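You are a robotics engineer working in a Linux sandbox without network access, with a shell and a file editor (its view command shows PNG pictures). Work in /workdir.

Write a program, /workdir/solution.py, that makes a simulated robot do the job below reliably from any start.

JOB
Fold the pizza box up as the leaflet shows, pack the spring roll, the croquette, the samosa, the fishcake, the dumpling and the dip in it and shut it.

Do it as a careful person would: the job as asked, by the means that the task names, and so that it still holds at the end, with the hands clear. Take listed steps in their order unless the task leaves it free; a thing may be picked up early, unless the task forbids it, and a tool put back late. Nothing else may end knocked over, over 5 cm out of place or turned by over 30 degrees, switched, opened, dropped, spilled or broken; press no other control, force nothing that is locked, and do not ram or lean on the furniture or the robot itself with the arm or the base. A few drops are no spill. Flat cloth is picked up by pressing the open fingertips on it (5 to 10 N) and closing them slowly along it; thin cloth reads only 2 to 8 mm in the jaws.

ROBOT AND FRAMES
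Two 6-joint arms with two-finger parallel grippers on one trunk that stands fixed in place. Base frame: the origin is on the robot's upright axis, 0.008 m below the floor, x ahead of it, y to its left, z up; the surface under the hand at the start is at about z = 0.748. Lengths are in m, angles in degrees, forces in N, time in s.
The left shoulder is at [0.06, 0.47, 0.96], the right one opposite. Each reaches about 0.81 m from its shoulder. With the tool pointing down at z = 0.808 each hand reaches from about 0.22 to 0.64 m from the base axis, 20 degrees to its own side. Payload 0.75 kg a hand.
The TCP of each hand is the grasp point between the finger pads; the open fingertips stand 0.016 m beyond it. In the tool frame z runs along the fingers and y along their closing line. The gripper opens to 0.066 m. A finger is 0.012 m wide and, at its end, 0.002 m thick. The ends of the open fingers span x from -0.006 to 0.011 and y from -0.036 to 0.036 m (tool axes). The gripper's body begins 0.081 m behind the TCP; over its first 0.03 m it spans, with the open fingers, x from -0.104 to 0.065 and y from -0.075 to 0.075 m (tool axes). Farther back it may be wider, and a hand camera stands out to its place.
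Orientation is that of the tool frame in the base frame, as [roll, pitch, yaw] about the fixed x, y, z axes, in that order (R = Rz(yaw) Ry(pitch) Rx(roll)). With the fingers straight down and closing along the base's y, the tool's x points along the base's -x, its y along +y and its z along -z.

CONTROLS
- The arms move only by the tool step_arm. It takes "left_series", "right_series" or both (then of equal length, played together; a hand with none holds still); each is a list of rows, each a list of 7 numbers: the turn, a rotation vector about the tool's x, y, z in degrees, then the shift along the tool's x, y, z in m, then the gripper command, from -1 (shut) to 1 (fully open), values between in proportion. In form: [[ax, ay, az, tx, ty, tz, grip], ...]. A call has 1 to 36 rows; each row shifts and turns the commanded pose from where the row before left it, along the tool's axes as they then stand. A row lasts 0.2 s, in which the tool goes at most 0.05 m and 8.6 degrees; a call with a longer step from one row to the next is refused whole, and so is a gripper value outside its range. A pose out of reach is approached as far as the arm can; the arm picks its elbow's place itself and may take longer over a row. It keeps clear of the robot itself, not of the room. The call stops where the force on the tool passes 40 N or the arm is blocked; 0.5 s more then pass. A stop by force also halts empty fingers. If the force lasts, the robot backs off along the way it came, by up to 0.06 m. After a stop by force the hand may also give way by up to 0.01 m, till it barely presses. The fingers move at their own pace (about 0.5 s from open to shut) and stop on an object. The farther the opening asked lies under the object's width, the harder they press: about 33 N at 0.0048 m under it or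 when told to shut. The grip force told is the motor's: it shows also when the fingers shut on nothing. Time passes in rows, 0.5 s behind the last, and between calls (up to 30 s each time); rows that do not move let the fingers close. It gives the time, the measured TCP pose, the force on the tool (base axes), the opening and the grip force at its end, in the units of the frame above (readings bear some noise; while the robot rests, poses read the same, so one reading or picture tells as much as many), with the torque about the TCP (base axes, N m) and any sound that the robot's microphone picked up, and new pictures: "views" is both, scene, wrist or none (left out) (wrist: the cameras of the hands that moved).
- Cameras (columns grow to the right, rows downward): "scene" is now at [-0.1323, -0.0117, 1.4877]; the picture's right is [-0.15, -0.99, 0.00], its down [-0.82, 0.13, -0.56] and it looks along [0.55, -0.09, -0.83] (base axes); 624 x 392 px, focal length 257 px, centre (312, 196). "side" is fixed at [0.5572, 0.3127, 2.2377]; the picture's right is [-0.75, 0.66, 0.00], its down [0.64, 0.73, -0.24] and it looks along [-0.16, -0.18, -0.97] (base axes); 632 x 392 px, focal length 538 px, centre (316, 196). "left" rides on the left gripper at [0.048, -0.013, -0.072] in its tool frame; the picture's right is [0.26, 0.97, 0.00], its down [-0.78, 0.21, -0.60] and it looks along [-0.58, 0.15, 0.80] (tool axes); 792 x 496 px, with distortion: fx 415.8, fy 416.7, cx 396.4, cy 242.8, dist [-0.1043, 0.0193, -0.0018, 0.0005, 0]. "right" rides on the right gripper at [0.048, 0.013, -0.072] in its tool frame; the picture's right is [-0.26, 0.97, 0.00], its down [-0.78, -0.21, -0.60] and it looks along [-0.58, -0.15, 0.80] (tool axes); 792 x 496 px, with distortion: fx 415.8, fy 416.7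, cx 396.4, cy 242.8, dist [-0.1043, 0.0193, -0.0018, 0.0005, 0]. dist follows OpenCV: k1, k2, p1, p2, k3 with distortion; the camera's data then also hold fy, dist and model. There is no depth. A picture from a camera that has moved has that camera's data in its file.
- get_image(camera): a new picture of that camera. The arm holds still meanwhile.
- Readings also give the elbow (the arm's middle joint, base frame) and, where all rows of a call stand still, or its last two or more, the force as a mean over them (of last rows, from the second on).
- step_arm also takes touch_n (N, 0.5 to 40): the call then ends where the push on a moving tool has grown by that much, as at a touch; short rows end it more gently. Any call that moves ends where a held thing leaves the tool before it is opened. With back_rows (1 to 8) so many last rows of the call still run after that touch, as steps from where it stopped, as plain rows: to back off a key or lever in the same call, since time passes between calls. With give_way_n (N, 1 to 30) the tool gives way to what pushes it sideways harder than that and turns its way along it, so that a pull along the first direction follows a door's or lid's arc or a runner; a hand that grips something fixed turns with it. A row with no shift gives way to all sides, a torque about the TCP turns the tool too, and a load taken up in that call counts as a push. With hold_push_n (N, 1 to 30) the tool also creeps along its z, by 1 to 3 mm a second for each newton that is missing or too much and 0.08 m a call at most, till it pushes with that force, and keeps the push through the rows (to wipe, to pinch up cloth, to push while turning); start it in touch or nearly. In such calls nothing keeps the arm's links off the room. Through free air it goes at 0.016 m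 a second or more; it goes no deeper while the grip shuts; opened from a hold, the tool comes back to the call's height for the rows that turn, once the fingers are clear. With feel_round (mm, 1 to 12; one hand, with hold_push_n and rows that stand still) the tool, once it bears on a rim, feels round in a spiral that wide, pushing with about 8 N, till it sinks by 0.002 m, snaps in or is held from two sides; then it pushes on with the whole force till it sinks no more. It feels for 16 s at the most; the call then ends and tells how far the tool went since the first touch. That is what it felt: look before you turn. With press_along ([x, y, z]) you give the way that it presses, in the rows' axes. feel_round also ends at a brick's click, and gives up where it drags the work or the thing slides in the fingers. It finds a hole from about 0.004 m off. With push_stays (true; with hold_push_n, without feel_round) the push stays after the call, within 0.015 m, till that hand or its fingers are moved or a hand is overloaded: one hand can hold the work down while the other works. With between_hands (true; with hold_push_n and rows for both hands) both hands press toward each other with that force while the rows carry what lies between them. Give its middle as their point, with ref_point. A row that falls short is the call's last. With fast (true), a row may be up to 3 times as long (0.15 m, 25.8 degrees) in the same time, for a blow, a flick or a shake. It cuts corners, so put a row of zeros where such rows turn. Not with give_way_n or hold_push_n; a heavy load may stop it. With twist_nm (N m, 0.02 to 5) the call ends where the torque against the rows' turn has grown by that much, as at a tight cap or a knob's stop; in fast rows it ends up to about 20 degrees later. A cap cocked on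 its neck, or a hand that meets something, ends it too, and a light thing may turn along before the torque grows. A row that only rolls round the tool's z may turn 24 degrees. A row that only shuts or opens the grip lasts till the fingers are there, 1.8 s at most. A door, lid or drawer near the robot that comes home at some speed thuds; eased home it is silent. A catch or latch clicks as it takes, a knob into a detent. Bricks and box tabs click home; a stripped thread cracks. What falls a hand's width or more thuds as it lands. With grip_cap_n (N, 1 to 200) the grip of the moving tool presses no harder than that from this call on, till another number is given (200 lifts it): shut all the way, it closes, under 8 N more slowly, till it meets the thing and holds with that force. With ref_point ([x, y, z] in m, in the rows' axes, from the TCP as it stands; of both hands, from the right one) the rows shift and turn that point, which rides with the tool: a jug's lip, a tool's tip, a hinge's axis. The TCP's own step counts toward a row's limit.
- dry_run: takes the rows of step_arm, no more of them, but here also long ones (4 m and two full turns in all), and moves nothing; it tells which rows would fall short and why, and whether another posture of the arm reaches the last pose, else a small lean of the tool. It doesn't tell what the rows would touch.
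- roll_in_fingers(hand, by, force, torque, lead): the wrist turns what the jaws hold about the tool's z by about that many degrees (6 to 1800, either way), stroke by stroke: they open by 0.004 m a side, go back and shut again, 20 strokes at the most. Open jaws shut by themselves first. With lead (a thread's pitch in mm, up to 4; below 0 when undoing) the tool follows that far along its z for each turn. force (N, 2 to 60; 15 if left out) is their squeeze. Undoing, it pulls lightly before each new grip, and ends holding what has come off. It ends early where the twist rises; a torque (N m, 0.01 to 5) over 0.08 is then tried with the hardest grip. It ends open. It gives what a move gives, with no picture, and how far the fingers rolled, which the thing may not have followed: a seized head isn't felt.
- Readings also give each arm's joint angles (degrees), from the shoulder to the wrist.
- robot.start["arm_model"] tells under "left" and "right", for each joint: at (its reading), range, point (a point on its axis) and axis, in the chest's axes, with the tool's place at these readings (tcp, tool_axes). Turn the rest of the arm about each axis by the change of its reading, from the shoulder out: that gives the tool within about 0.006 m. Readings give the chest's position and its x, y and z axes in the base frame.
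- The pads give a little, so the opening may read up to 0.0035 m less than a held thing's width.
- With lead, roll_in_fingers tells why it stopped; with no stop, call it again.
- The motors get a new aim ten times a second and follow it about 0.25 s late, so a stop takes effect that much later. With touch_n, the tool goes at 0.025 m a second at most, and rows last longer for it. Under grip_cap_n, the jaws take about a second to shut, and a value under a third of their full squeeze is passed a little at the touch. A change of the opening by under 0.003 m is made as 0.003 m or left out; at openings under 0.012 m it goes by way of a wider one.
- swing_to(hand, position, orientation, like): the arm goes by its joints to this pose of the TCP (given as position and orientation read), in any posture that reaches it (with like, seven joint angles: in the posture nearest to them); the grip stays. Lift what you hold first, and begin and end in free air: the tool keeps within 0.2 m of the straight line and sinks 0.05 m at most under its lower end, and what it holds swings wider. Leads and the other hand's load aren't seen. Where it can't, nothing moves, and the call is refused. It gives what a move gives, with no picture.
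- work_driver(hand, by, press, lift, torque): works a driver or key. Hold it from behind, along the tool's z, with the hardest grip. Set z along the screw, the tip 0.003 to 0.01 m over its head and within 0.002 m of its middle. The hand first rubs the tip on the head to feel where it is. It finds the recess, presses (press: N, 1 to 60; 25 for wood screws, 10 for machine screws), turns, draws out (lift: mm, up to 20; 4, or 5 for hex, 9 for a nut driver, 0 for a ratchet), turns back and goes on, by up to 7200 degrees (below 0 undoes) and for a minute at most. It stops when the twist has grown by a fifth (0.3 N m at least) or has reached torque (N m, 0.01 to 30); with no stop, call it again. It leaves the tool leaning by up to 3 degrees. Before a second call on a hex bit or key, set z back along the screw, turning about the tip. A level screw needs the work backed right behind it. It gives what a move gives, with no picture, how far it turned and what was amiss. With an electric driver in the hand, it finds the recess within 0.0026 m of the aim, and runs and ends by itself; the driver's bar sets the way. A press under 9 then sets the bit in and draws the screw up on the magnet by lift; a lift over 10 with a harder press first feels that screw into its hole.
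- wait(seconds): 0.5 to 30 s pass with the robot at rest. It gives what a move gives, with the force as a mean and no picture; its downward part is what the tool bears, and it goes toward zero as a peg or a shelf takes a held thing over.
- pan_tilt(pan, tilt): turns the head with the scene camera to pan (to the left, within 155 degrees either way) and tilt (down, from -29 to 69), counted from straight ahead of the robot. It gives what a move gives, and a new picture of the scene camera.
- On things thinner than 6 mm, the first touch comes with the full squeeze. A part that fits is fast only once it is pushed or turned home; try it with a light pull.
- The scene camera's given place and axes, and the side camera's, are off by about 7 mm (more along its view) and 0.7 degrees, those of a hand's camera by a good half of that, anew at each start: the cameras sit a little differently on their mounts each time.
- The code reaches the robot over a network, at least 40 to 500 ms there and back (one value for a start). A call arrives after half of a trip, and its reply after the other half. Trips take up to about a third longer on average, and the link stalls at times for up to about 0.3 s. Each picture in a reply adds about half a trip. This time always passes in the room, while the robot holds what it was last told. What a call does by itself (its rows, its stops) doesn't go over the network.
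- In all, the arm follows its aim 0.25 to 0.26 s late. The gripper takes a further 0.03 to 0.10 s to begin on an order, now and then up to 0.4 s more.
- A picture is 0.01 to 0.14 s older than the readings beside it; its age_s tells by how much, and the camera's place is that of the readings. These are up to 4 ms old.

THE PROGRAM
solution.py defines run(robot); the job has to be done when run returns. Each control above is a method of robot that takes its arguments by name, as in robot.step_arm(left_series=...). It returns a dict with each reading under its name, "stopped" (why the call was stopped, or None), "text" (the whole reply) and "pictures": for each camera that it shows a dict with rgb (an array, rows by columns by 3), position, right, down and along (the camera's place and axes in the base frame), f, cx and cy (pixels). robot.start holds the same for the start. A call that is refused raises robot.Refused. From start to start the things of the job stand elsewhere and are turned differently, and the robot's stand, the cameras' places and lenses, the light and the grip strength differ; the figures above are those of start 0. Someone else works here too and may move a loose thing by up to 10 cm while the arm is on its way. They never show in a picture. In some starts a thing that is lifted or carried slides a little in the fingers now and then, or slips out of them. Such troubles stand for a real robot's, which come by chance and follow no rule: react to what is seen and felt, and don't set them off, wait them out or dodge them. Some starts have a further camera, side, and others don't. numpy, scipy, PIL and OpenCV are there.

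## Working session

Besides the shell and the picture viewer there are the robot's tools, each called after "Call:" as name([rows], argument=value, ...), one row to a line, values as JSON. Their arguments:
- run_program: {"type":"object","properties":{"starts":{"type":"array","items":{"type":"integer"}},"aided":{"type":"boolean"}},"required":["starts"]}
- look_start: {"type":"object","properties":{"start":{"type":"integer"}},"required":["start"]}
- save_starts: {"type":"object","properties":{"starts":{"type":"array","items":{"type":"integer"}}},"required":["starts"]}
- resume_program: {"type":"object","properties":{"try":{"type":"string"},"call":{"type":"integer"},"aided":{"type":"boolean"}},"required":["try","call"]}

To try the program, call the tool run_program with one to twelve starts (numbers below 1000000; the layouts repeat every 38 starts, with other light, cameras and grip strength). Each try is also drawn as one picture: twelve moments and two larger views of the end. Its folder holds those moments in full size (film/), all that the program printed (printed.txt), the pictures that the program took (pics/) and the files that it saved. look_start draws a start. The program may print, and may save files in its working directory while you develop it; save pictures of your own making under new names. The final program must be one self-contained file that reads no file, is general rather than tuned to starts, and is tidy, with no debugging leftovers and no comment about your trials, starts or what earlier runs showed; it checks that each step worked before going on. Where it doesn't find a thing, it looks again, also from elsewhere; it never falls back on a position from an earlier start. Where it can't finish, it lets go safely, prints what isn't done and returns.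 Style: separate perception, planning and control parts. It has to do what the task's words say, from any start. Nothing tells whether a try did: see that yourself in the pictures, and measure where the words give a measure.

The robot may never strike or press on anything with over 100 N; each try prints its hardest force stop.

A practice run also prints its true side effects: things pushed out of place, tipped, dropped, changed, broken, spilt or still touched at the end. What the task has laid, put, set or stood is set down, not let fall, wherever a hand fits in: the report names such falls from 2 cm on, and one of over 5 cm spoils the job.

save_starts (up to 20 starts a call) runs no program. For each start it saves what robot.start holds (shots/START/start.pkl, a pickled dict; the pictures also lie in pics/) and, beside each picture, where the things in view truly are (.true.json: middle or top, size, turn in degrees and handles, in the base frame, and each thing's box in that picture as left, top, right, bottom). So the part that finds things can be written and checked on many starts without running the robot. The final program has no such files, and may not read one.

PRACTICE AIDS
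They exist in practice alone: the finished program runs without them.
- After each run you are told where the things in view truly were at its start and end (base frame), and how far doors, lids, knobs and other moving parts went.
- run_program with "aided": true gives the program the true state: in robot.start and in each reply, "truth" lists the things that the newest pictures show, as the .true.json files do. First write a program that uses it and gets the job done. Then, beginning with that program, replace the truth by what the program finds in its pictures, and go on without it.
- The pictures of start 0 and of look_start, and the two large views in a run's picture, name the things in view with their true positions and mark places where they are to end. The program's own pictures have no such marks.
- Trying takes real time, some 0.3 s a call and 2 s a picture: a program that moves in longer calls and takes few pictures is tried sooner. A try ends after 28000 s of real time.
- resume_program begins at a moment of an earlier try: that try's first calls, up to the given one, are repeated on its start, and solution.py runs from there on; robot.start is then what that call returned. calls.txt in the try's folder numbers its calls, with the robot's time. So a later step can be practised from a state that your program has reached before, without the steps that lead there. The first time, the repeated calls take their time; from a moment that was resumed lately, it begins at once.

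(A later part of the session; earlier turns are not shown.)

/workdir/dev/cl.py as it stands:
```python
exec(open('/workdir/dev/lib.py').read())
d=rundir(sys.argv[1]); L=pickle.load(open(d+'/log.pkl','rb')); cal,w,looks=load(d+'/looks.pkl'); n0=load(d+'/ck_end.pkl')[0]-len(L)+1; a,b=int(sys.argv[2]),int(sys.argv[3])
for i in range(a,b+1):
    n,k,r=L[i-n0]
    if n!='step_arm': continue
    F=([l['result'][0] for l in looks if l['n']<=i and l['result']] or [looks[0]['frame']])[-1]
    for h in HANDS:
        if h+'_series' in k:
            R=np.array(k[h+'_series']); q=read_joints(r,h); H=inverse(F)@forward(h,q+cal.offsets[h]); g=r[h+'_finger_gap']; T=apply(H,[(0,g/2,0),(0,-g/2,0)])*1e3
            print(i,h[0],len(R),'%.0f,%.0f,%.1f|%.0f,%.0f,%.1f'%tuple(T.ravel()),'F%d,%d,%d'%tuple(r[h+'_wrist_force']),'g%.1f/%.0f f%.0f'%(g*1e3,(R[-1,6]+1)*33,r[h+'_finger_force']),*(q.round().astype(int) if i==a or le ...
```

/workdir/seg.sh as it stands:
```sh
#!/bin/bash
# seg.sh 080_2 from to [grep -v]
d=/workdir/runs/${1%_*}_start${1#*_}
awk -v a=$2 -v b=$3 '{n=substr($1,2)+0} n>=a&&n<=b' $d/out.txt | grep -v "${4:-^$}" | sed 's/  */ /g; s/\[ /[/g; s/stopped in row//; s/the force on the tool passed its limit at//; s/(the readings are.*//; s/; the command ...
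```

```bash
cd /workdir && ls runs/080_start9 | grep -v jpg; sed -n '/^def roll_front_over/,$p' old/src_079/g_fold.py; for s in 2 5 9; do echo == $s; a=$(grep "CK 2 " runs/080_start$s/out.txt | tr -d '[' | cut -d']' -f1); b=$(grep "CK 3 " runs/080_start$s/out.txt | tr -d '[' | cut -d']' -f1);  W=120 ./seg.sh 080_$s $((a+35)) $b | sed -E 's/ (nbe|fbe)9[0-9]//g' | head -24; done; echo == 15;  W=120 ./seg.sh 081_15 770 842 | sed -E 's/ (nbe|fbe)9[0-9]//g'
```

```text
calls.txt
ck_0.pkl
ck_1.pkl
ck_10.pkl
ck_11.pkl
ck_12.pkl
ck_13.pkl
ck_14.pkl
ck_2.pkl
ck_3.pkl
ck_4.pkl
ck_5.pkl
ck_6.pkl
ck_7.pkl
ck_8.pkl
ck_9.pkl
ck_end.pkl
film
film.png
flooks.pkl
log.pkl
looks.pkl
out.txt
pics
printed.txt
solution.py
survey.pkl
def roll_front_over(bench, wedge):
    """Shut fingers lift the front; opened, one curls it over the ears while the other stands the wall up."""
    arm, pose = bench.arms[wedge.side], partial(wedge.pose, bench.box)
    bench.slip_under(arm, pose([-0.222, -0.207], 0.005, [32, 38]), 0.4, -3.2)
    snap('right') #DBG
    arm.move(*pose([-0.192, -0.175, -0.15], [0.022, 0.043, 0.063], 40), metres=0.008)
    snap('right') #DBG
    arm.move(pose(-0.15, 0.063, 43, -0.026), gap=0.052, metres=0.012)
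    arm.move(*pose([-0.119, -0.092, -0.072, -0.071], [0.072, 0.068, 0.063, 0.053], 43, -0.026), metres=0.006)
    arm.settle(0.003)
    snap('right') #DBG


def press_front_home(bench, wedge, pinch):
    """One hand pinches the inner wall ever lower against the front wall; the other then presses the tabs in."""
    presser, pincher, box = bench.arms[wedge.side], bench.arms[pinch.side], bench.box

    def astride(gap, z):
        return pinch.pose(box, gap / 2 - HALF_LENGTH - 0.002, z, 0)

    bench.travel(pincher, astride(0.043, 0.085), pinch.gap)
    pincher.settle()
    pincher.move(astride(0.043, 0.052), metres=0.008)
    for gap, z in (0.043, 0.05), (0.04, 0.036), (0.035, 0.025), (0.031, 0.014), (0.029, 0.007), (0.022, 0.007):
        pincher.move(*[astride(gap, z)] * 3, gap=gap, squeeze=200 if z < 0.01 else 15, push=-5 * Z * (z > 0.02), finger=0)
        snap('left') #DBG
    pincher.move(*[astride(0.011, 0.007)] * 6, gap=0)
    snap('left') #DBG
    presser.back_off(0.06)
    presser.move(wedge.pose(box, -0.102, 0.08, 40), gap=0)
    presser.move(wedge.pose(box, -0.102, 0.063, 40))
    presser.settle()
    presser.move(wedge.pose(box, -0.102, 0.054, 40), metres=0.004)
    pincher.stay(squeeze=6)
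    presser.press(-10 * Z)
    presser.stay(5, push=-20 * Z)
    snap('right') #DBG
    pincher.stay(gap=0.03)
    presser.stay(push=-25 * Z)
    snap('right') #DBG
    presser.stay(push=0)
    presser.move(wedge.pose(box, -0.11, 0.07, 40), wedge.pose(box, -0.17, 0.11, 30))
    pincher.move(astride(0.03, 0.09), gap=FULL_GAP)


def fold_front(bench):
    locked = dict.fromkeys(SIDES + EARS[:2] + FRONT, 90)
    for _ in attempts(lambda: min(bench.box.angles[name] for name in FRONT) > 75, "the front wall does not stay locked"):
        wedge, _, pinch = bench.get_ready(front_task())
        roll_front_over(bench, wedge)
        bench.expect({"front wall": 88, "wall top": 65, "inner wall": 55})
        bench.release_hold()
        press_front_home(bench, wedge, pinch)
        bench.expect(locked)
        bench.look(bench.arms[pinch.side], dict.fromkeys(FRONT, (0, 90)))
    bench.expect(locked)


== 2
[574] snap 409 257 746 y-6 t0 fw88 wt79 iw18 nfe95 ffe98 F4,0,7 g52.6
[582] snap 403 254 746 y-7 t0 fw91 wt87 iw17 nfe94 ffe99 F2,0,4 g42.8
[584] snap 402 254 746 y-7 t0 fw91 wt98 iw25 nfe93 fs91 ffe94 F-2,2,7 g40.0
[586] snap 402 251 746 y-7 t0 fw91 wt98 iw39 nfe93 fs91 ffe93 F-5,4,7 g35.3
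[588] snap 403 249 746 y-7 t0 fw90 wt98 iw51 nfe92 fs91 ffe92 F-7,6,3 g30.2
[590] snap 403 248 746 y-7 t0 fw90 wt98 iw56 nfe91 fs91 ffe92 F-4,6,5 g28.1
[592] snap 404 248 746 y-7 t0 fw89 wt97 iw62 fs91 F-7,6,5 g23.8
[594] snap 405 247 746 y-7 t0 fw89 wt83 iw83 F-5,6,4 g18.7
[599] STOPPED  1 (right hand): the held thing left the tool
[600] STOPPED  1 (right hand): the held thing left the tool
[609] snap 408 249 748 y-7 t1 fw90 wt79 iw102 F0,1,19 g0.0
[610] HEARD click, click
[612] snap 407 248 748 y-7 t1 fw90 wt82 iw97 F1,2,23 g0.0
[619] look 42 box 409 252 y-7.0 err 2 4 0 0.0 t0 fw=85/90 wt=94/82 iw=64/97
[625] look 43 box 407 250 y-7.3 err 0 2 0 -0.3 t0 !wt=94/82 !iw=64/97
[637] look 44 box 408 249 y-7.4 err 2 1 1 -0.4 t0 !wt=94/82 !iw=64/97
[637] ready r[-0.068,0] l[ns,-0.04,0,1] l[0.068,0]
[646] snap 406 248 766 y-7 t3 fw90 wt82 iw97 F4,-2,-3 g1.8
[649] snap 405 248 766 y-7 t3 fw90 wt82 iw97 F-1,0,2 g0.7
[653] snap 407 248 746 y-7 t0 fw90 wt82 iw97 F0,0,2 g0.7
[655] snap 407 248 746 y-7 t0 fw90 wt82 iw97 F-2,-6,1 g0.7
[658] snap 407 248 746 y-7 t0 fw90 wt82 iw97 F-3,-7,2 g52.2
[666] snap 406 249 747 y-7 t0 fw90 wt82 iw97 F-1,1,1 g43.6
[668] snap 405 252 747 y-7 t0 fw90 wt82 iw97 F-3,3,2 g39.6
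== 5
[546] look 39 box 377 256 y7.4 err 6 -5 -1 -0.6 t0
[546] ready r[-0.068,0] l[ns,-0.04,0,1] l[0.068,0]
[553] snap 370 262 748 y7 t4 bw1 ns87 nfe93 F3,-3,-2 g1.9
[556] snap 370 264 748 y8 t4 bw1 ns87 nfe93 ffe93 F1,-1,1 g0.0
[560] snap 370 262 734 y8 t0 fw9 wt5 iw4 nfe93 ffe93 F1,0,2 g0.0
[562] snap 372 264 734 y9 t0 fw38 wt26 iw8 nfe93 ffe93 F-3,-9,1 g0.0
[569] snap 372 265 734 y9 t0 fw91 wt71 iw14 nfe108 ffe103 F11,4,8 g53.1
[577] snap 347 267 734 y4 t0 fw90 wt86 iw10 nfe95 ffe103 F-4,3,13 g42.0
[579] snap 348 267 734 y4 t0 fw90 wt85 iw10 nfe94 ffe102 F-11,9,27 g40.2
[580] STOPPED  3 (left hand):  40 N 
[580] EXC [('fold_front', 2138), ('press_front_home', 2109), ('move', 1684), ('follow', 1669)] Setback('the left arm was
[594] look 40 box 363 300 y1.9 err 6 -2 -1 -1.1 t0 fw=56 wt=-2 iw=50/2
[599] look 41 box 362 302 y2.0 err 5 0 -1 -1.0 t0 !wt=-2/50 !iw=50/2
[610] look 42 box 367 305 y2.0 err 8 4 -1 -1.0 t0 !wt=-2/50 !iw=50/2
[610] ready r[-0.068,0] l[ns,-0.04,0,1] l[0.068,0]
[619] snap 358 302 751 y2 t5 fw52 wt50 iw2 bw1 ns86 nfe94 ffe94 F2,-3,-4 g1.9
[622] snap 358 302 751 y2 t5 fw52 wt50 iw2 bw1 ns86 nfe94 ffe94 F0,0,2 g0.0
[626] snap 359 300 734 y3 t0 fw51 wt50 iw2 nfe94 ffe94 F0,0,3 g0.0
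[628] snap 359 300 734 y3 t0 fw51 wt50 iw2 nfe94 ffe94 F-3,-8,2 g0.0
[635] snap 359 306 734 y4 t0 fw91 wt84 iw7 nfe94 ffe96 F4,0,0 g50.6
[644] snap 348 313 734 y1 t0 fw89 wt92 iw11 nfe94 ffe94 F2,0,6 g44.2
[646] snap 347 314 734 y1 t0 fw91 wt98 iw24 ns91 nfe93 fs91 ffe93 F0,0,8 g40.1
[648] snap 346 315 734 y1 t0 fw90 wt97 iw46 nfe92 ffe92 F-3,4,3 g35.6
[650] snap 350 312 734 y1 t0 fw90 wt98 iw52 nfe92 ffe91 F-7,4,5 g31.0
== 9
[539] snap 357 219 746 y1 t0 fw8 wt4 iw4 nfe92 ffe93 F1,0,1 g0.0
[541] snap 358 224 746 y2 t0 fw28 wt43 iw14 nfe92 ffe93 F-2,-9,2 g0.0
[548] snap 358 224 746 y2 t0 fw91 wt74 iw14 nfe102 ffe103 F5,0,8 g52.9
[558] snap 351 222 746 y1 t0 fw91 wt91 iw12 nfe94 fs92 ffe102 F1,0,5 g43.1
[560] snap 351 221 746 y1 t0 fw91 wt83 iw36 nfe94 fs92 ffe99 F0,0,12 g40.3
[562] snap 351 221 746 y1 t0 fw90 wt98 iw41 nfe92 ffe92 F-3,5,5 g35.0
[564] snap 352 219 746 y1 t0 fw90 wt98 iw54 nfe92 ffe92 F-3,4,2 g29.7
[566] snap 353 216 746 y1 t0 fw90 wt98 iw59 nfe91 ffe91 F-2,3,3 g27.7
[568] snap 353 217 746 y1 t0 fw89 wt91 iw70 F-6,6,4 g23.5
[570] snap 353 217 747 y1 t0 fw90 wt71 iw109 F-2,2,5 g8.1
[575] STOPPED  1 (right hand): the held thing left the tool
[576] STOPPED  1 (right hand): the held thing left the tool
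[585] snap 359 220 747 y0 t0 fw90 wt73 iw108 F-1,-4,25 g0.0
[588] snap 359 220 747 y0 t0 fw90 wt79 iw100 F0,-1,28 g0.0
[595] look 36 FAIL the wall top was not seen clearly box 359 217 y1.3 err 0 -4 -3 1.3 t0 fw=90/90 wt=90/79 iw=90/100
[600] look 37 box 358 221 y0.4 err -1 0 -3 0.4 t0 fw=88/90 wt=96/79 iw=92/100
[600] CK 3 t=1015 real=1033
== 15
[777] snap 504 194 748 y-40 t4 bw1 ns86 nfe91 F0,0,-3 g2.0
[780] snap 504 195 748 y-40 t4 bw1 ns86 nfe91 ffe91 F0,0,1 g0.0
[784] snap 506 195 733 y-39 t0 fw7 wt3 iw3 nfe91 ffe91 F0,1,1 g0.0
[786] snap 507 199 733 y-39 t0 fw25 wt43 iw14 nfe91 ffe91 F-5,-10,0 g0.0
[789] snap 507 200 733 y-39 t0 fw91 wt61 iw19 nfe114 ffe101 F-7,-13,9 g52.3
[796] snap 507 198 733 y-39 t0 fw88 wt83 iw19 nfe95 ffe98 F-1,2,8 g42.5
[798] snap 507 198 733 y-39 t0 fw89 wt95 iw25 nfe92 fs92 ffe94 F1,1,9 g39.8
[800] snap 506 196 733 y-40 t0 fw89 wt98 iw42 nfe91 fs92 ffe92 F1,1,5 g34.7
[802] snap 507 195 733 y-40 t0 fw89 wt98 iw53 nfe91 fs91 ffe91 F3,-1,4 g31.2
[804] snap 507 195 733 y-40 t0 fw90 wt98 iw58 fs91 ffe91 F0,1,4 g28.9
[806] snap 507 196 733 y-40 t0 fw89 wt95 iw65 F-5,8,4 g24.6
[809] snap 507 194 733 y-40 t0 fw90 wt71 iw109 F-1,4,3 g8.2
[812] snap 507 194 733 y-40 t0 fw90 wt71 iw109 F-2,4,3 g8.2
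[816] snap 328 129 777 y50 t12 fw89 wt71 iw103 F4,-5,-3 g12.9
[826] snap 317 139 733 y54 t1 fw90 wt70 iw110 bw-4 ns92 F11,-2,3 g9.0
[830] HEARD click, click
[834] snap 314 144 748 y54 t8 fw90 wt80 iw100 ns92 F8,0,6 g9.0
[836] CK 3 t=1488 real=1482
[836] MOVE l[ns,0,0,1] to 488 162 0
[841] look 55 FAIL the box was not seen clearly box 504 198 y-39.8 err 133 -72 54 -71.8 t58 !wt=90/80 !iw=90/100
[842] HEARD thud, thud
```

```bash
cd /workdir && cat dev/ims.py; python3 dev/cl.py 081_34 556 580; python3 dev/cl.py 081_0 568 578; rm -f /tmp/m.png; python3 dev/ims.py 081_34 0.6 3 563 567 569 572 574 578
```

```text
exec(open('/workdir/dev/lib.py').read())
# ims.py RUN scale cols call[:x0,y0,x1,y1]...
d=rundir(sys.argv[1]); sc=float(sys.argv[2]); ims=[]; labels=[]
for a in sys.argv[4:]:
    n,_,crop=a.partition(':')
    for f in sorted(glob.glob(d+'/c%04d_*.jpg'%int(n))):
        im=cv2.imread(f)
        if crop: x0,y0,x1,y1=map(int,crop.split(',')); im=im[y0:y1,x0:x1]
        k=min(792*sc/im.shape[1],496*sc/im.shape[0]); ims.append(cv2.resize(im,None,fx=k,fy=k,interpolation=cv2.INTER_AREA if k<1 else cv2.INTER_CUBIC)); labels.append(os.path.basename(f)[1:-4])
if os.path.exists('/tmp/m.png'): os.remove('/tmp/m.png')
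sheet(ims,int(sys.argv[3]),labels=labels)
556 l 5 69,-58,54.2|69,-113,54.1 F0,0,5 g55.0/55 f0 -40 43 73 2 65 -44 
557 l 3 69,-60,48.8|70,-105,48.5 F0,0,8 g44.2/43 f3 
559 l 3 69,-63,30.8|69,-103,30.2 F0,0,4 g40.3/40 f1 
561 l 3 69,-69,20.9|69,-103,20.6 F1,-1,1 g33.9/35 f2 stopped in row 3 (left hand): the held t
562 l 1 69,-70,21.0|69,-104,20.7 F1,-1,0 g34.2/35 f2 
564 l 3 71,-77,16.9|71,-107,17.0 F-4,4,4 g29.8/31 f2 
566 l 3 72,-81,12.5|72,-109,12.7 F-5,4,4 g27.5/29 f2 
568 l 3 72,-84,12.5|72,-108,12.6 F-7,7,4 g24.0/22 f10 
570 r 5 -62,-130,122.3|-62,-168,86.8 F3,5,-2 g51.5/52 f0 
571 l 6 73,-91,12.5|73,-111,12.6 F-4,5,4 g20.2/0 f24 
573 r 22 -153,-636,299.7|-88,-649,299.8 F3,0,1 g65.6/66 f0 
575 l 3 72,-90,12.7|72,-119,12.8 F-1,1,0 g29.4/30 f0 
576 l 7 68,-90,91.5|68,-120,91.7 F0,0,-2 g29.4/30 f0 
577 l 16 2,-102,90.6|2,-102,90.6 F5,-5,-1 g0.0/0 f23 
579 l 2 2,-102,64.8|2,-102,64.8 F0,0,1 g0.0/0 f22 
580 l 1 -0,-102,59.6|-0,-102,59.6 F0,1,2 g0.0/0 f23 
568 l 3 71,-85,12.1|71,-109,12.2 F-6,7,7 g23.6/22 f12 -40 46 73 -3 62 -40 
570 r 5 -69,-130,114.5|-69,-167,79.2 F3,5,-3 g51.6/52 f0 
571 l 6 71,-93,12.3|71,-113,12.3 F-2,4,5 g20.4/0 f30 
573 r 23 -118,-648,285.1|-53,-657,284.5 F3,0,1 g65.6/66 f0 
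575 l 3 70,-91,11.9|70,-121,12.1 F-1,2,2 g30.4/30 f1 
576 l 7 67,-90,89.3|67,-120,89.3 F0,0,-4 g30.0/30 f2 
577 l 16 41,-72,105.9|64,-78,108.3 F-2,5,0 g24.4/0 f14 stopped in row 16 (left hand): the arm w
578 l 3 25,-77,105.2|68,-88,109.4 F3,-3,-1 g44.8/44 f0 
```

View /tmp/m.png

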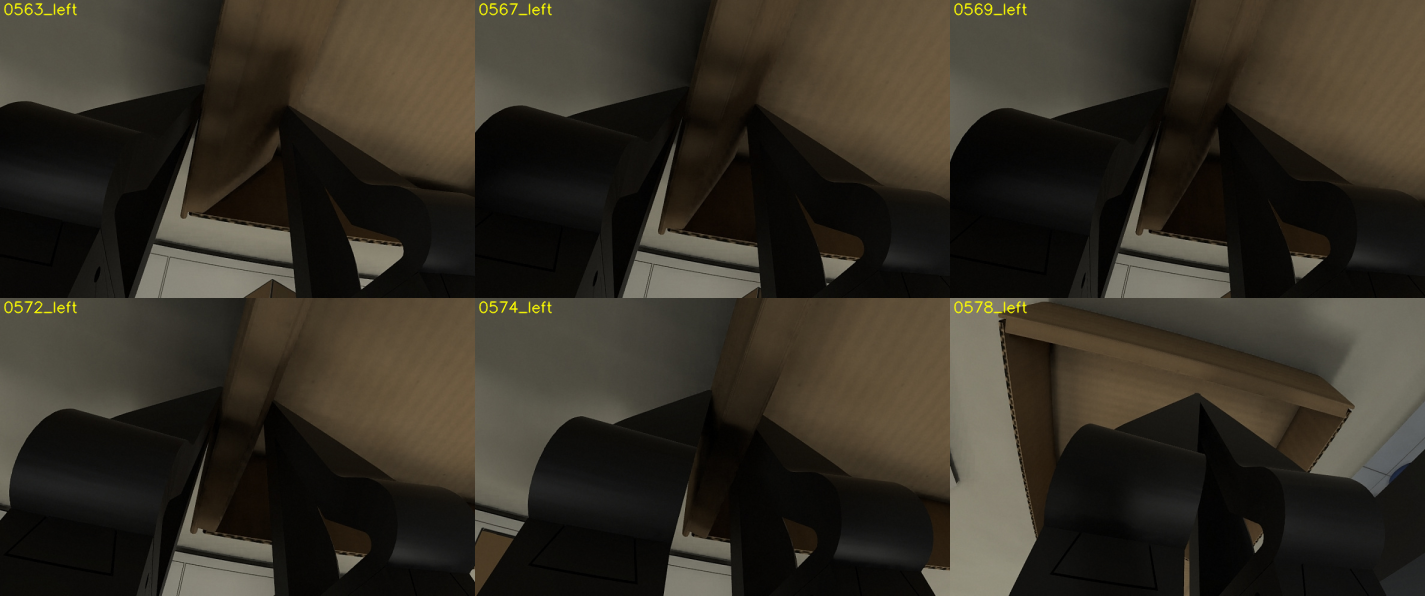

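```bash
cd /workdir && cat dev/ed.py; echo; W=170 ./seg.sh 081_20 160 300; echo; W=170 ./seg.sh 081_1 62 426
```

```text
import sys,glob
def rep(old,new,count=1):
    hits=[f for f in glob.glob('/workdir/src/*.py') if old in open(f).read()]
    assert len(hits)==1,(old[:70],hits); s=open(hits[0]).read(); assert count==0 or s.count(old)==count,(old[:70],s.count(old)); open(hits[0],'w').write(s.replace(old,new))
def span(a,b,new):
    hits=[f for f in glob.glob('/workdir/src/*.py') if a in open(f).read()]
    assert len(hits)==1,(a,hits); s=open(hits[0]).read(); assert s.count(a)==1,a; i=s.index(a); j=s.index(b,i+len(a)) if b else len(s); open(hits[0],'w').write(s[:i]+new+s[j:])

[160] snap 296 300 733 y-15 t0 fs45 ffe20 F5,0,21 g47.6
[168] look 8 box 284 304 y-14.9 err -10 3 -3 0.1 t0 fs=20/23
[168] ready l[fs,-0.07,0,1]
[180] [-1 g55.4 f8 F16][6 g48.4 f6 F16][14 g42.5 f8 F15][22 g42.1 f14 F15][30 g41.3 f14 F14][38 g41.0 f13 F23]
[181] snap 277 309 733 y-15 t0 fs64 ffe20 F2,0,22 g41.0
[189] look 9 box 267 314 y-15.2 err -10 4 -3 0.8 t0 fs=34/35
[189] ready l[fs,-0.07,0,1]
[201] [-1 g53.4 f7 F22][6 g43.7 f2 F21][14 g34.3 f0 F20][22 g32.4 f0 F17][30 g33.5 f0 F16][38 g33.5 f6 F28]
[202] snap 277 310 734 y-16 t0 fw-2 wt2 fs103 ffe17 F2,0,26 g33.1
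[203] STOPPED  3 (left hand): the held thing left the tool
[211] look 10 box 255 324 y-17.7 err -6 4 -3 0.3 t0 fs=36/60
[216] look 11 box 253 321 y-17.7 err -8 1 -3 0.3 t0 !fs=36/60
[216] ready l[fs,0.04,0,1]
[224] EXC [('fold_sides', 2062), ('pry_up', 2046), ('pry_once', 2027), ('lean_to', 2006), ('move', 1695)] Setback("a pose is out of the left arm's reach")
[236] look 12 box 236 329 y-18.7 err -10 3 -3 0.3 t0 fs=60/60
[236] MOVE l[fs,0,0,1] to 338 437 40
[241] look 13 box 236 328 y-18.8 err -10 2 -3 0.2 t0
[247] grip gap 0.0055
[258] look 14 box 327 432 y39.3 err -10 4 -3 0.3 t0 fs=61/60
[263] look 15 box 326 432 y39.3 err -11 4 -3 0.3 t0
[263] ready l[fs,-0.05,0,1]
[271] grip gap 0.0055
[276] snap 341 425 733 y40 t0 fs142 ffe-16 fbe-14 F0,-2,10 g2.0
[283] look 16 box 333 435 y38.9 err -10 5 -3 0.9 t0 fs=86/85
[288] look 17 box 335 433 y39.0 err -8 3 -3 1.0 t0
[288] ready l[nfe,0,0,-1] l[ns,0.1,9,-1]
[300] EXC [('fold_sides', 2062), ('pry_up', 2046), ('pry_once', 2027), ('lean_to', 2006), ('move', 1695)] Setback("a pose is out of the left arm's reach")

[62] look 0 box 331 184 y15.4 err 3 -4 2 -0.6 t0
[62] survey box 331 184 y15.4 err 3 -4 2 -0.6 t0 leaf 525 263 0 off [-0.2 -0.1 -0.3 -1.3 -1.3 1.3] [0.4 -0. -0.1 -2.3 0.7 -1.5] di4 du3 cr2 fi3 sa2 sp2
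[62] CK 0 t=125 real=115
[67] look 1 box 331 184 y15.5 err 3 -4 2 -0.5 t0
[67] ready l[fbe,0,0,-1] l[fs,0.1,9,1]
[81] [-2 g61.9 f9 F12][5 g61.6 f8 F17][13 g61.1 f7 F18][21 g60.6 f6 F17][29 g58.2 f7 F18][38 g57.7 f5 F18]
[82] snap 329 188 750 y16 t0 fbe42 F-4,4,18 g57.7
[83] STOPPED  3 (left hand): the held thing left the tool
[91] look 2 box 332 181 y15.1 err 3 -4 2 0.1 t0 fbe=22/21
[96] look 3 box 332 182 y15.1 err 3 -3 2 0.1 t0
[96] ready l[fs,0.1,9,1]
[109] [-2 g61.1 f12 F15][5 g59.8 f13 F17][13 g59.0 f12 F18][21 g52.5 f7 F13][29 g46.0 f11 F16][38 g46.0 f12 F22]
[110] snap 324 179 750 y18 t0 fs32 fbe39 F3,2,23 g46.0
[118] look 4 box 326 174 y18.4 err 3 -3 2 -0.6 t0 fs=14/14
[123] look 5 box 326 173 y18.4 err 3 -4 2 -0.6 t0
[123] ready l[fs,0.04,0,1]
[135] [-1 g61.9 f12 F17][6 g61.1 f12 F18][14 g59.8 f11 F16][22 g52.0 f8 F13][30 g45.8 f13 F15][38 g45.8 f14 F21]
[136] snap 314 175 750 y19 t0 fs53 fbe21 F4,2,22 g45.8
[144] look 6 box 313 171 y18.5 err 3 -4 2 -0.5 t0 fs=28/28
[149] look 7 box 313 171 y18.5 err 3 -4 2 -0.5 t0
[149] ready l[fs,0,0,1]
[162] [-1 g61.6 f12 F18][6 g59.5 f13 F22][14 g52.0 f6 F17][22 g43.4 f6 F15][30 g38.2 f12 F17][38 g38.2 f12 F22]
[163] snap 298 171 750 y19 t0 fs72 fbe21 F5,3,23 g38.0
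[171] look 8 box 295 165 y18.0 err 3 -2 2 -0.0 t0 fs=43/42
[176] look 9 box 295 164 y18.0 err 3 -3 2 0.0 t0
[176] ready l[fs,0,0,1]
[183] grip gap 0.0153
[183] EXC [('fold_sides', 2066), ('grip_side', 1939), ('grip_card', 1735)] Setback('the left hand missed the card')
[194] look 10 box 271 158 y15.3 err 2 -3 2 -0.7 t0 fs=42/42
[199] look 11 box 271 157 y15.4 err 2 -4 2 -0.6 t0
[199] ready l[fs,-0.05,0,1]
[206] grip gap 0.0122
[206] EXC [('fold_sides', 2066), ('grip_side', 1939), ('grip_card', 1735)] Setback('the left hand missed the card')
[217] look 12 box 249 153 y12.4 err 4 -3 2 -0.6 t0 fs=43/42
[222] look 13 box 248 152 y12.5 err 3 -4 2 -0.5 t0
[222] ready l[fs,-0.05,-20,1]
[236] snap 249 144 750 y14 t0 fs142 ffe-12 fbe-14 F-1,2,8 g1.8
[243] look 14 box 253 142 y13.0 err 2 -3 2 -0.0 t0 fs=85/85
[243] MOVE l[fs,0.05,30,-1] to 388 400 8
[249] look 15 box 254 142 y12.9 err 3 -3 2 -0.1 t0
[262] look 16 box 389 400 y8.3 err 6 -2 2 -0.7 t0 fs=84/85
[267] look 17 box 388 398 y8.4 err 5 -4 2 -0.6 t0
[267] ready l[nfe,0,0,-1] l[ns,0.1,9,1]
[282] [-2 g62.4 f8 F10][5 g62.1 f7 F7][13 g61.9 f6 F8][21 g61.6 f5 F11][29 g56.7 f6 F15][38 g56.7 f6 F14]
[283] snap 384 402 750 y8 t0 nfe39 fs85 F1,-2,17 g56.7
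[291] look 18 box 388 403 y7.5 err 6 -3 2 -0.5 t0 nfe=16/19
[296] look 19 box 387 403 y7.5 err 5 -3 2 -0.5 t0
[296] ready l[ns,0.1,9,-1]
[307] STOPPED  6 (left hand):  40 N 
[307] EXC [('fold_sides', 2062), ('pry_up', 2046), ('pry_once', 2027), ('lean_to', 2006), ('move', 1696), ('follow', 1681)] Setback('the left arm was  6 (left hand):  40 
[318] look 20 box 395 405 y8.4 err 4 -3 2 -0.6 t0 ns=9/13
[323] look 21 box 397 405 y8.3 err 6 -3 2 -0.7 t0
[323] ready l[ns,0.07,0,-1]
[336] STOPPED  1 (left hand):  40 N 
[336] EXC [('fold_sides', 2062), ('pry_up', 2046), ('pry_once', 2027), ('lean_to', 2006), ('move', 1696), ('follow', 1681)] Setback('the left arm was  1 (left hand):  40 
[347] look 22 box 403 407 y8.1 err 5 -1 2 -0.9 t0 ns=18/23
[352] look 23 box 405 408 y8.1 err 7 0 2 -0.9 t0
[352] ready l[ns,0.07,0,1]
[364] [-1 g58.0 f12 F20][6 g56.7 f13 F24][14 g54.1 f12 F24][22 g50.7 f12 F24][30 g47.3 f11 F26][38 g42.1 f13 F18]
[365] snap 409 407 750 y9 t0 ns64 nfe20 fs84 ffe2 F-8,0,17 g42.1
[373] look 24 box 421 409 y8.1 err 7 1 2 -0.9 t0 ns=31/35
[378] look 25 box 422 408 y8.1 err 8 0 2 -0.9 t0
[378] ready l[ns,0.04,0,1]
[390] [-1 g51.5 f7 F19][6 g42.1 f0 F21][14 g31.7 f0 F19][22 g30.4 f0 F24][30 g31.2 f0 F26][38 g30.7 f0 F28]
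[391] snap 414 407 752 y8 t1 fw-3 wt3 ns107 nfe16 fs84 F-10,1,26 g30.9
[399] look 26 box 435 408 y6.2 err 6 0 2 -0.8 t0 ns=60/62
[405] look 27 box 436 406 y6.1 err 7 -2 2 -0.9 t0
[405] ready l[ns,-0.05,-20,-1]
[419] snap 436 408 751 y8 t0 ns140 nfe-9 nbe-8 fs84 fbe-2 F-3,0,2 g2.1
[426] look 28 box 441 403 y6.4 err 8 -2 2 -0.6 t0 ns=82/83
[426] CK 1 t=695 real=668
[426] MOVE l[ns,0,0,1] to 363 250 0
```

```bash
cd /workdir && W=170 ./seg.sh 081_15 400 727; cat src/c_see.py | sed -n '/^def search_angles/,/^def find_foods/p' | head -120
```

```text
[406] look 24 box 560 175 y45.7 err -1 5 -2 0.7 t0 fs=84/83
[406] CK 1 t=742 real=715
[406] MOVE l[ns,0,0,-1] to 513 237 -48
[411] look 25 box 561 173 y45.7 err 0 3 -2 0.7 t0
[431] look 26 box 511 243 y-47.8 err -4 2 -2 0.2 t0 ns=77/78 fs=82/83
[438] look 27 box 512 243 y-47.9 err -3 2 -2 0.1 t0
[449] look 28 box 513 244 y-48.0 err -3 2 -2 -0.0 t0
[449] ready l[nfe,-0.005,-90,-1,0.04] r[0.07,0,-0.2,25]
[459] snap 509 245 734 y-46 t1 fw-3 iw2 nfe157 nbe-2 fs83 F4,-1,-4 g2.0
[466] look 29 box 507 246 y-46.1 err -3 1 -2 -0.1 t0 ns=81/84 nfe=92/91
[475] look 30 box 507 246 y-45.9 err -3 2 -2 0.1 t0
[485] look 31 box 509 250 y-46.3 err -3 2 -2 -0.3 t0
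[485] ready l[ffe,0.005,90,-1,0.04] r[0,90,-0.19,45]
[496] snap 519 241 736 y-48 t0 fw-2 iw2 ns84 nfe91 ffe157 fbe-2 F-1,0,0 g2.0
[503] look 32 box 520 242 y-49.2 err -1 3 -2 -0.2 t0 fs=84/84 ffe=91/91
[508] look 33 box 518 242 y-49.1 err -3 3 -2 -0.1 t0
[508] ready l[nbe,0.005,90,1,0.04] r[0,90,-0.19,45]
[519] snap 522 238 733 y-49 t0 nfe91 nbe159 ffe91 F4,-1,0 g2.0
[526] look 34 box 518 243 y-48.9 err -3 4 -2 0.1 t0 ns=83/84 nbe=93/94
[529] MOVE l[ns,0,0,1] to 525 225 0
[535] look 35 box 518 241 y-48.5 err -2 2 -2 0.5 t0
[552] look 36 box 528 223 y-0.2 err -3 6 -2 0.8 t0 ns=84/84 fs=83/83
[558] look 37 box 529 220 y-0.2 err -2 3 -2 0.8 t0
[569] look 38 box 528 221 y-0.2 err -3 4 -2 0.8 t0
[569] ready l[fbe,-0.005,-90,1,0.04] r[-0.07,0,-0.19,45]
[575] grip gap 0.0
[575] EXC [('fold_ears', 2095), ('twist', 2083), ('grip_card', 1735)] Setback('the left hand missed the card')
[590] look 39 box 528 222 y-0.0 err -2 5 -2 1.0 t0 fs=68 fbe=-3
[595] look 40 box 527 220 y-0.0 err -3 3 -2 1.0 t0
[609] look 41 box 529 221 y-0.0 err -1 3 -2 -0.0 t0
[609] ready l[fbe,-0.005,-90,1,0.04] r[-0.07,0,-0.19,45]
[615] grip gap 0.0
[615] EXC [('fold_ears', 2095), ('twist', 2083), ('grip_card', 1735)] Setback('the left hand missed the card')
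[630] look 42 box 528 223 y-0.1 err -2 5 -2 0.9 t0 fs=69 fbe=-3/-2
[635] look 43 box 527 222 y-0.1 err -3 4 -2 0.9 t0
[646] look 44 box 528 222 y-0.2 err -2 3 -2 0.8 t0
[646] ready l[fbe,-0.005,-90,1,0.04] r[-0.07,0,-0.19,45]
[652] grip gap 0.0
[652] EXC [('fold_ears', 2095), ('twist', 2083), ('grip_card', 1735)] Setback('the left hand missed the card')
[667] look 45 box 516 228 y4.5 err -2 4 -2 0.5 t0 fs=68 fbe=-2/-2
[672] look 46 box 514 228 y4.3 err -4 4 -2 0.3 t0
[678] STOPPED  9 (left hand):  40 N 
[678] EXC [('fold_ears', 2093), ('get_ready', 1889), ('hover', 1867), ('travel', 1817), ('follow', 1681)] Setback('the left arm was  9 (left hand):  40 N 
[692] look 47 box 523 234 y4.0 err -3 5 -2 0.0 t0
[697] look 48 box 523 233 y3.9 err -3 4 -2 -0.1 t0
[709] look 49 box 523 235 y4.1 err -4 4 -2 0.1 t0
[709] ready l[fbe,-0.005,-90,1,0.04] r[-0.07,90,-0.19,45]
[720] snap 525 231 733 y4 t0 nfe91 nbe94 fbe157 F-7,3,4 g2.3
[727] look 50 box 522 236 y4.3 err -3 5 -2 0.3 t0 fs=75/84 fbe=94/93
[727] CK 2 t=1329 real=1297
def search_angles(views, box, ranges):
    """Tries the angles in the ranges, crease by crease; creases that lie close one after another are tried together."""
    chains = [chain for chain in (FRONT, BACK) if set(chain) <= set(ranges)]
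    for group in chains + [[name] for name in PANELS if name in ranges and name not in sum(chains, ())]:
        angles = np.array(list(product(*[np.arange(ranges[name][0], ranges[name][1] + 1, max(2.0, 4 * len(group) - 6))
                                         for name in group])))
        scores = contrast(views, box.folded(dict(zip(group, angles.T))), carried_by(group), len(group))
        box = box.folded(dict(zip(group, angles[scores.argmax()])))
    return box


def fit_box(views, world, box, names):
    """Fits the box's place and the named creases to the edges in the views, as the first view's hand has it.

    Gives the box, the share of its outline that was found, and for each crease the length of edge that bears it out.
    """
    play = np.array([0.25, 0.25, 0.25, 0.002, 0.002, 0.002])
    spread = np.r_[0.01, 0.01, 3, [8] * len(names), play * (1, 1, 1, 0.25, 0.25, 0.25), np.tile(play, len(views) - 1)]
    eyes = [view.eye for view in views]

    def unpack(x):
        angles = {name: box.angles[name] + change for name, change in zip(names, x[3:])}
        guess = box.placed(box.frame @ flat_pose(x[0], x[1], 0, x[2])).folded(angles)
        steps = x[3 + len(names):].reshape(-1, 6)
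        return World(guess, world.board, world.leaflet), [eye @ step_pose(step) for eye, step in zip(eyes, steps)]

    def match(x, metres):
        guess, looks = unpack(x)
        matches = [match_edges(view, eye, guess, PANELS, metres, 2) for view, eye in zip(views, looks)]
        scales = [0.7 + metres / 4 * view.pixels_a_metre(moved(guess.box.frames[edges.parts], edges.points), eye)
                  for view, eye, edges in zip(views, looks, matches)]
        return matches, np.concatenate(scales), np.concatenate([edges.weights for edges in matches])

    def offsets(x):
        guess, looks = unpack(x)
        return np.concatenate([misfit(view, eye, guess.box.frames, edges) for view, eye, edges in zip(views, looks, matches)])

    x = np.zeros(len(spread))
    for metres in 0.008, 0.005, 0.003:
        matches, scales, weights = match(x, metres)
        x = least_squares(lambda x: np.r_[softened(offsets(x), scales) * weights * 0.7, x / spread], x,
                          x_scale=spread, max_nfev=6).x
    parts = np.concatenate([edges.parts for edges in matches])
    votes = np.where((weights > 0) & (abs(offsets(x)) < 2.2 * scales), 1, -1)
    support = {name: 0.006 * votes[np.isin(parts, [PARTS.index(part) for part in carried_by([name])])].sum() for name in names}
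    return unpack(x)[0].box, (votes > 0).sum() / (len(votes) + 15), support


def track_box(views, world, ranges):
    """The box as the views show it, the creases named in ranges being sought anew; raises if they leave it in doubt."""
    def fit(metres, degrees):
        guess = search_place(views, world.box, set(PANELS) - carried_by(ranges), metres, degrees)
        return fit_box(views, world, search_angles(views, guess, ranges), loose)

    lid_is_up = sum(world.box.angles[name] for name in BACK) > 10
    loose = [name for name in PANELS if name in ranges or lid_is_up and name in BACK]
    fits = [fit(0, 0), fit(0.018, 6)]
    if max(share for _, share, _ in fits) < 0.7:
        fits.append(fit(0.132, 40))
    box, share, support = max(fits, key=lambda found: found[1])
    if share < 0.6:
        raise Setback("the box was not seen clearly")
    for name in set(ranges) - set(FRONT[1:]):
        if support[name] < 0.04:
            raise Setback(f"the {name} was not seen clearly")
    return box
```

```bash
cd /workdir && python3 dev/cl.py 081_20 289 300 q; echo; python3 dev/cl.py 081_1 177 184;  python3 dev/cl.py 081_1 223 232; echo; python3 dev/cl.py 081_15 570 576 q; python3 dev/cl.py 081_15 673 679 q;  python3 dev/cl.py 081_15 710 715 q; cat dev/lk.py; rm -f /tmp/m.png; python3 dev/lk.py 081_15 0.6 38 46
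```

```text
289 l 5 -128,-100,11.8|-128,-165,5.5 F0,0,2 g65.9/66 f0 -40 27 118 -2 38 -82 
290 l 1 -127,-100,12.1|-127,-166,5.9 F2,-1,-3 g65.9/66 f0 -40 27 118 -2 38 -83 
291 l 1 -129,-101,14.9|-129,-166,8.9 F4,-2,-3 g65.9/66 f0 -40 26 118 -2 38 -81 
292 l 1 -129,-99,14.6|-129,-165,8.3 F1,0,0 g65.9/66 f0 -40 26 118 -2 38 -83 
293 l 2 -129,-99,5.5|-129,-164,-0.9 F0,0,5 g65.5/66 f0 -40 28 118 -1 37 -83 
294 l 3 -129,-99,5.4|-129,-164,-1.0 F0,-1,9 g65.9/66 f0 -40 28 118 -1 37 -83 
295 l 4 -129,-98,2.0|-129,-164,1.7 F3,-3,8 g65.5/66 f0 -40 25 123 -3 29 -81 
296 l 3 -129,-98,1.8|-129,-164,0.2 F-1,1,15 g65.9/66 f0 -40 26 122 -3 31 -81 
297 l 3 -129,-98,1.8|-129,-164,-1.0 F-1,2,16 g65.9/66 f0 -40 26 121 -2 32 -82 
298 l 3 -129,-99,2.0|-129,-161,-1.1 F1,-3,10 g62.8/50 f7 -40 26 121 -2 32 -81 
299 l 6 -129,-99,2.1|-129,-161,8.0 F2,-2,13 g62.4/53 f6 -39 23 128 -6 21 -78 
300 l 6 -130,-99,2.2|-130,-159,16.8 F2,-3,13 g62.0/52 f5 -38 20 134 -18 10 -65 

177 l 2 151,-2,68.2|85,-2,68.6 F-3,3,0 g66.0/66 f0 -38 28 95 1 59 33 
178 l 4 152,-1,9.4|86,-1,9.3 F0,0,1 g66.0/66 f0 
179 l 1 154,1,7.3|88,1,7.4 F-1,0,2 g66.0/66 f0 
180 l 1 154,1,8.5|88,1,8.6 F3,-2,-4 g66.0/66 f0 
181 l 5 122,-1,12.0|84,-1,11.9 F4,-3,-2 g38.5/0 f0 
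182 l 4 109,-3,20.3|93,-3,20.2 F-1,1,9 g15.3/0 f21 
183 l 4 109,-3,20.3|93,-3,20.2 F-1,1,9 g15.3/0 f21 
184 l 3 117,-6,25.4|82,-6,25.1 F-1,0,1 g35.6/35 f0 
223 l 3 153,-72,65.4|87,-72,65.7 F-5,7,0 g66.0/66 f0 -52 49 59 9 91 23 
224 l 4 153,-50,8.2|87,-50,8.2 F0,0,1 g66.0/66 f0 
225 l 5 117,-51,9.7|87,-51,9.7 F4,-4,-2 g30.7/0 f0 
226 l 4 99,-55,21.7|92,-55,21.7 F-4,3,10 g7.3/0 f14 
227 l 4 96,-56,22.3|94,-56,22.3 F-3,0,8 g2.1/0 f33 
228 l 21 110,-58,21.9|109,-58,22.2 F-1,1,13 g1.8/0 f33 
229 l 2 117,-54,9.9|97,-54,13.3 F0,-1,1 g20.0/20 f0 
230 l 4 119,-52,27.8|100,-52,31.9 F0,-1,-2 g20.0/20 f0 
231 l 4 109,-54,34.4|107,-54,34.8 F1,-1,0 g1.8/0 f33 
232 l 11 78,-54,24.7|76,-54,23.0 F-2,4,10 g2.1/0 f33 

570 l 4 115,142,46.3|80,142,46.1 F-4,0,10 g35.5/35 f2 -10 57 48 -3 73 81 
571 l 1 127,141,40.2|92,141,39.3 F-2,1,8 g35.5/35 f2 -10 60 43 -2 74 80 
572 l 1 123,143,27.7|88,143,27.6 F-1,0,2 g34.7/35 f0 -11 62 42 -1 74 80 
573 l 1 116,142,19.7|81,142,20.5 F10,-2,0 g34.7/35 f0 -11 62 43 -1 75 80 
574 l 1 120,141,33.1|85,141,33.2 F0,0,-4 g34.7/35 f0 -11 61 43 -2 75 80 
575 l 4 105,141,40.9|105,141,40.9 F-3,0,-1 g0.0/0 f6 -11 60 43 -2 75 80 
576 l 3 105,141,40.9|105,141,40.9 F-3,1,-1 g0.0/0 f7 -11 60 43 -2 75 80 
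673 r 4 -70,-196,7.2|-70,-196,7.2 F-6,-4,3 g0.0/0 f23 40 60 64 57 43 -94 
674 r 2 -64,-191,7.5|-64,-191,7.5 F-5,-6,6 g0.0/0 f24 40 61 62 58 43 -93 
675 r 4 -64,-191,7.4|-64,-191,7.4 F-5,-6,5 g0.0/0 f23 40 61 62 58 43 -93 
676 r 3 -66,-187,7.4|-66,-187,7.4 F0,-1,5 g0.0/0 f23 40 61 62 58 43 -94 
677 r 3 -69,-189,7.2|-69,-189,7.2 F6,6,4 g0.0/0 f24 40 60 63 58 42 -93 
678 l 25 16,212,1.1|-4,198,18.6 F8,-1,5 g30.0/35 f0 0 66 47 -12 103 56 stopped in row 9 (left hand): the force 
679 l 3 20,213,-0.1|-12,190,28.3 F-4,0,9 g48.0/50 f0 -1 66 47 -12 103 56 
710 l 4 128,144,22.6|94,145,23.2 F-9,1,1 g34.7/35 f0 -9 59 48 -1 72 80 
711 l 1 136,142,35.3|102,144,34.7 F0,0,-3 g34.7/35 f0 -9 58 48 -1 71 80 
712 l 1 133,143,26.8|99,145,26.8 F-3,1,1 g34.7/35 f0 -9 59 48 -1 72 80 
713 l 1 134,143,31.1|99,144,31.1 F11,-1,-2 g34.7/35 f0 -9 59 47 -1 72 80 
714 l 1 131,143,29.1|97,145,29.2 F12,-2,-3 g34.7/35 f0 -9 59 48 -1 72 80 
715 l 4 112,140,30.9|110,140,30.9 F-3,0,0 g2.0/0 f23 -9 58 49 -2 72 80 
exec(open('/workdir/dev/lib.py').read())
d=rundir(sys.argv[1]); cal,w,looks=load(d+'/looks.pkl'); ims=[]; sc=float(sys.argv[2])
for i in sys.argv[3:]:
    i,_,c=i.partition(':'); l=looks[int(i)]; w.box=Box(*(l['result'] or (l['frame'],l['angles'])))
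    ims+=[overlay(revive(d,v,cal),w,names=PANELS,scale=sc) for k,v in enumerate(l['views']) if not c or str(k) in c]
sheet(ims,min(3,len(ims)))
```

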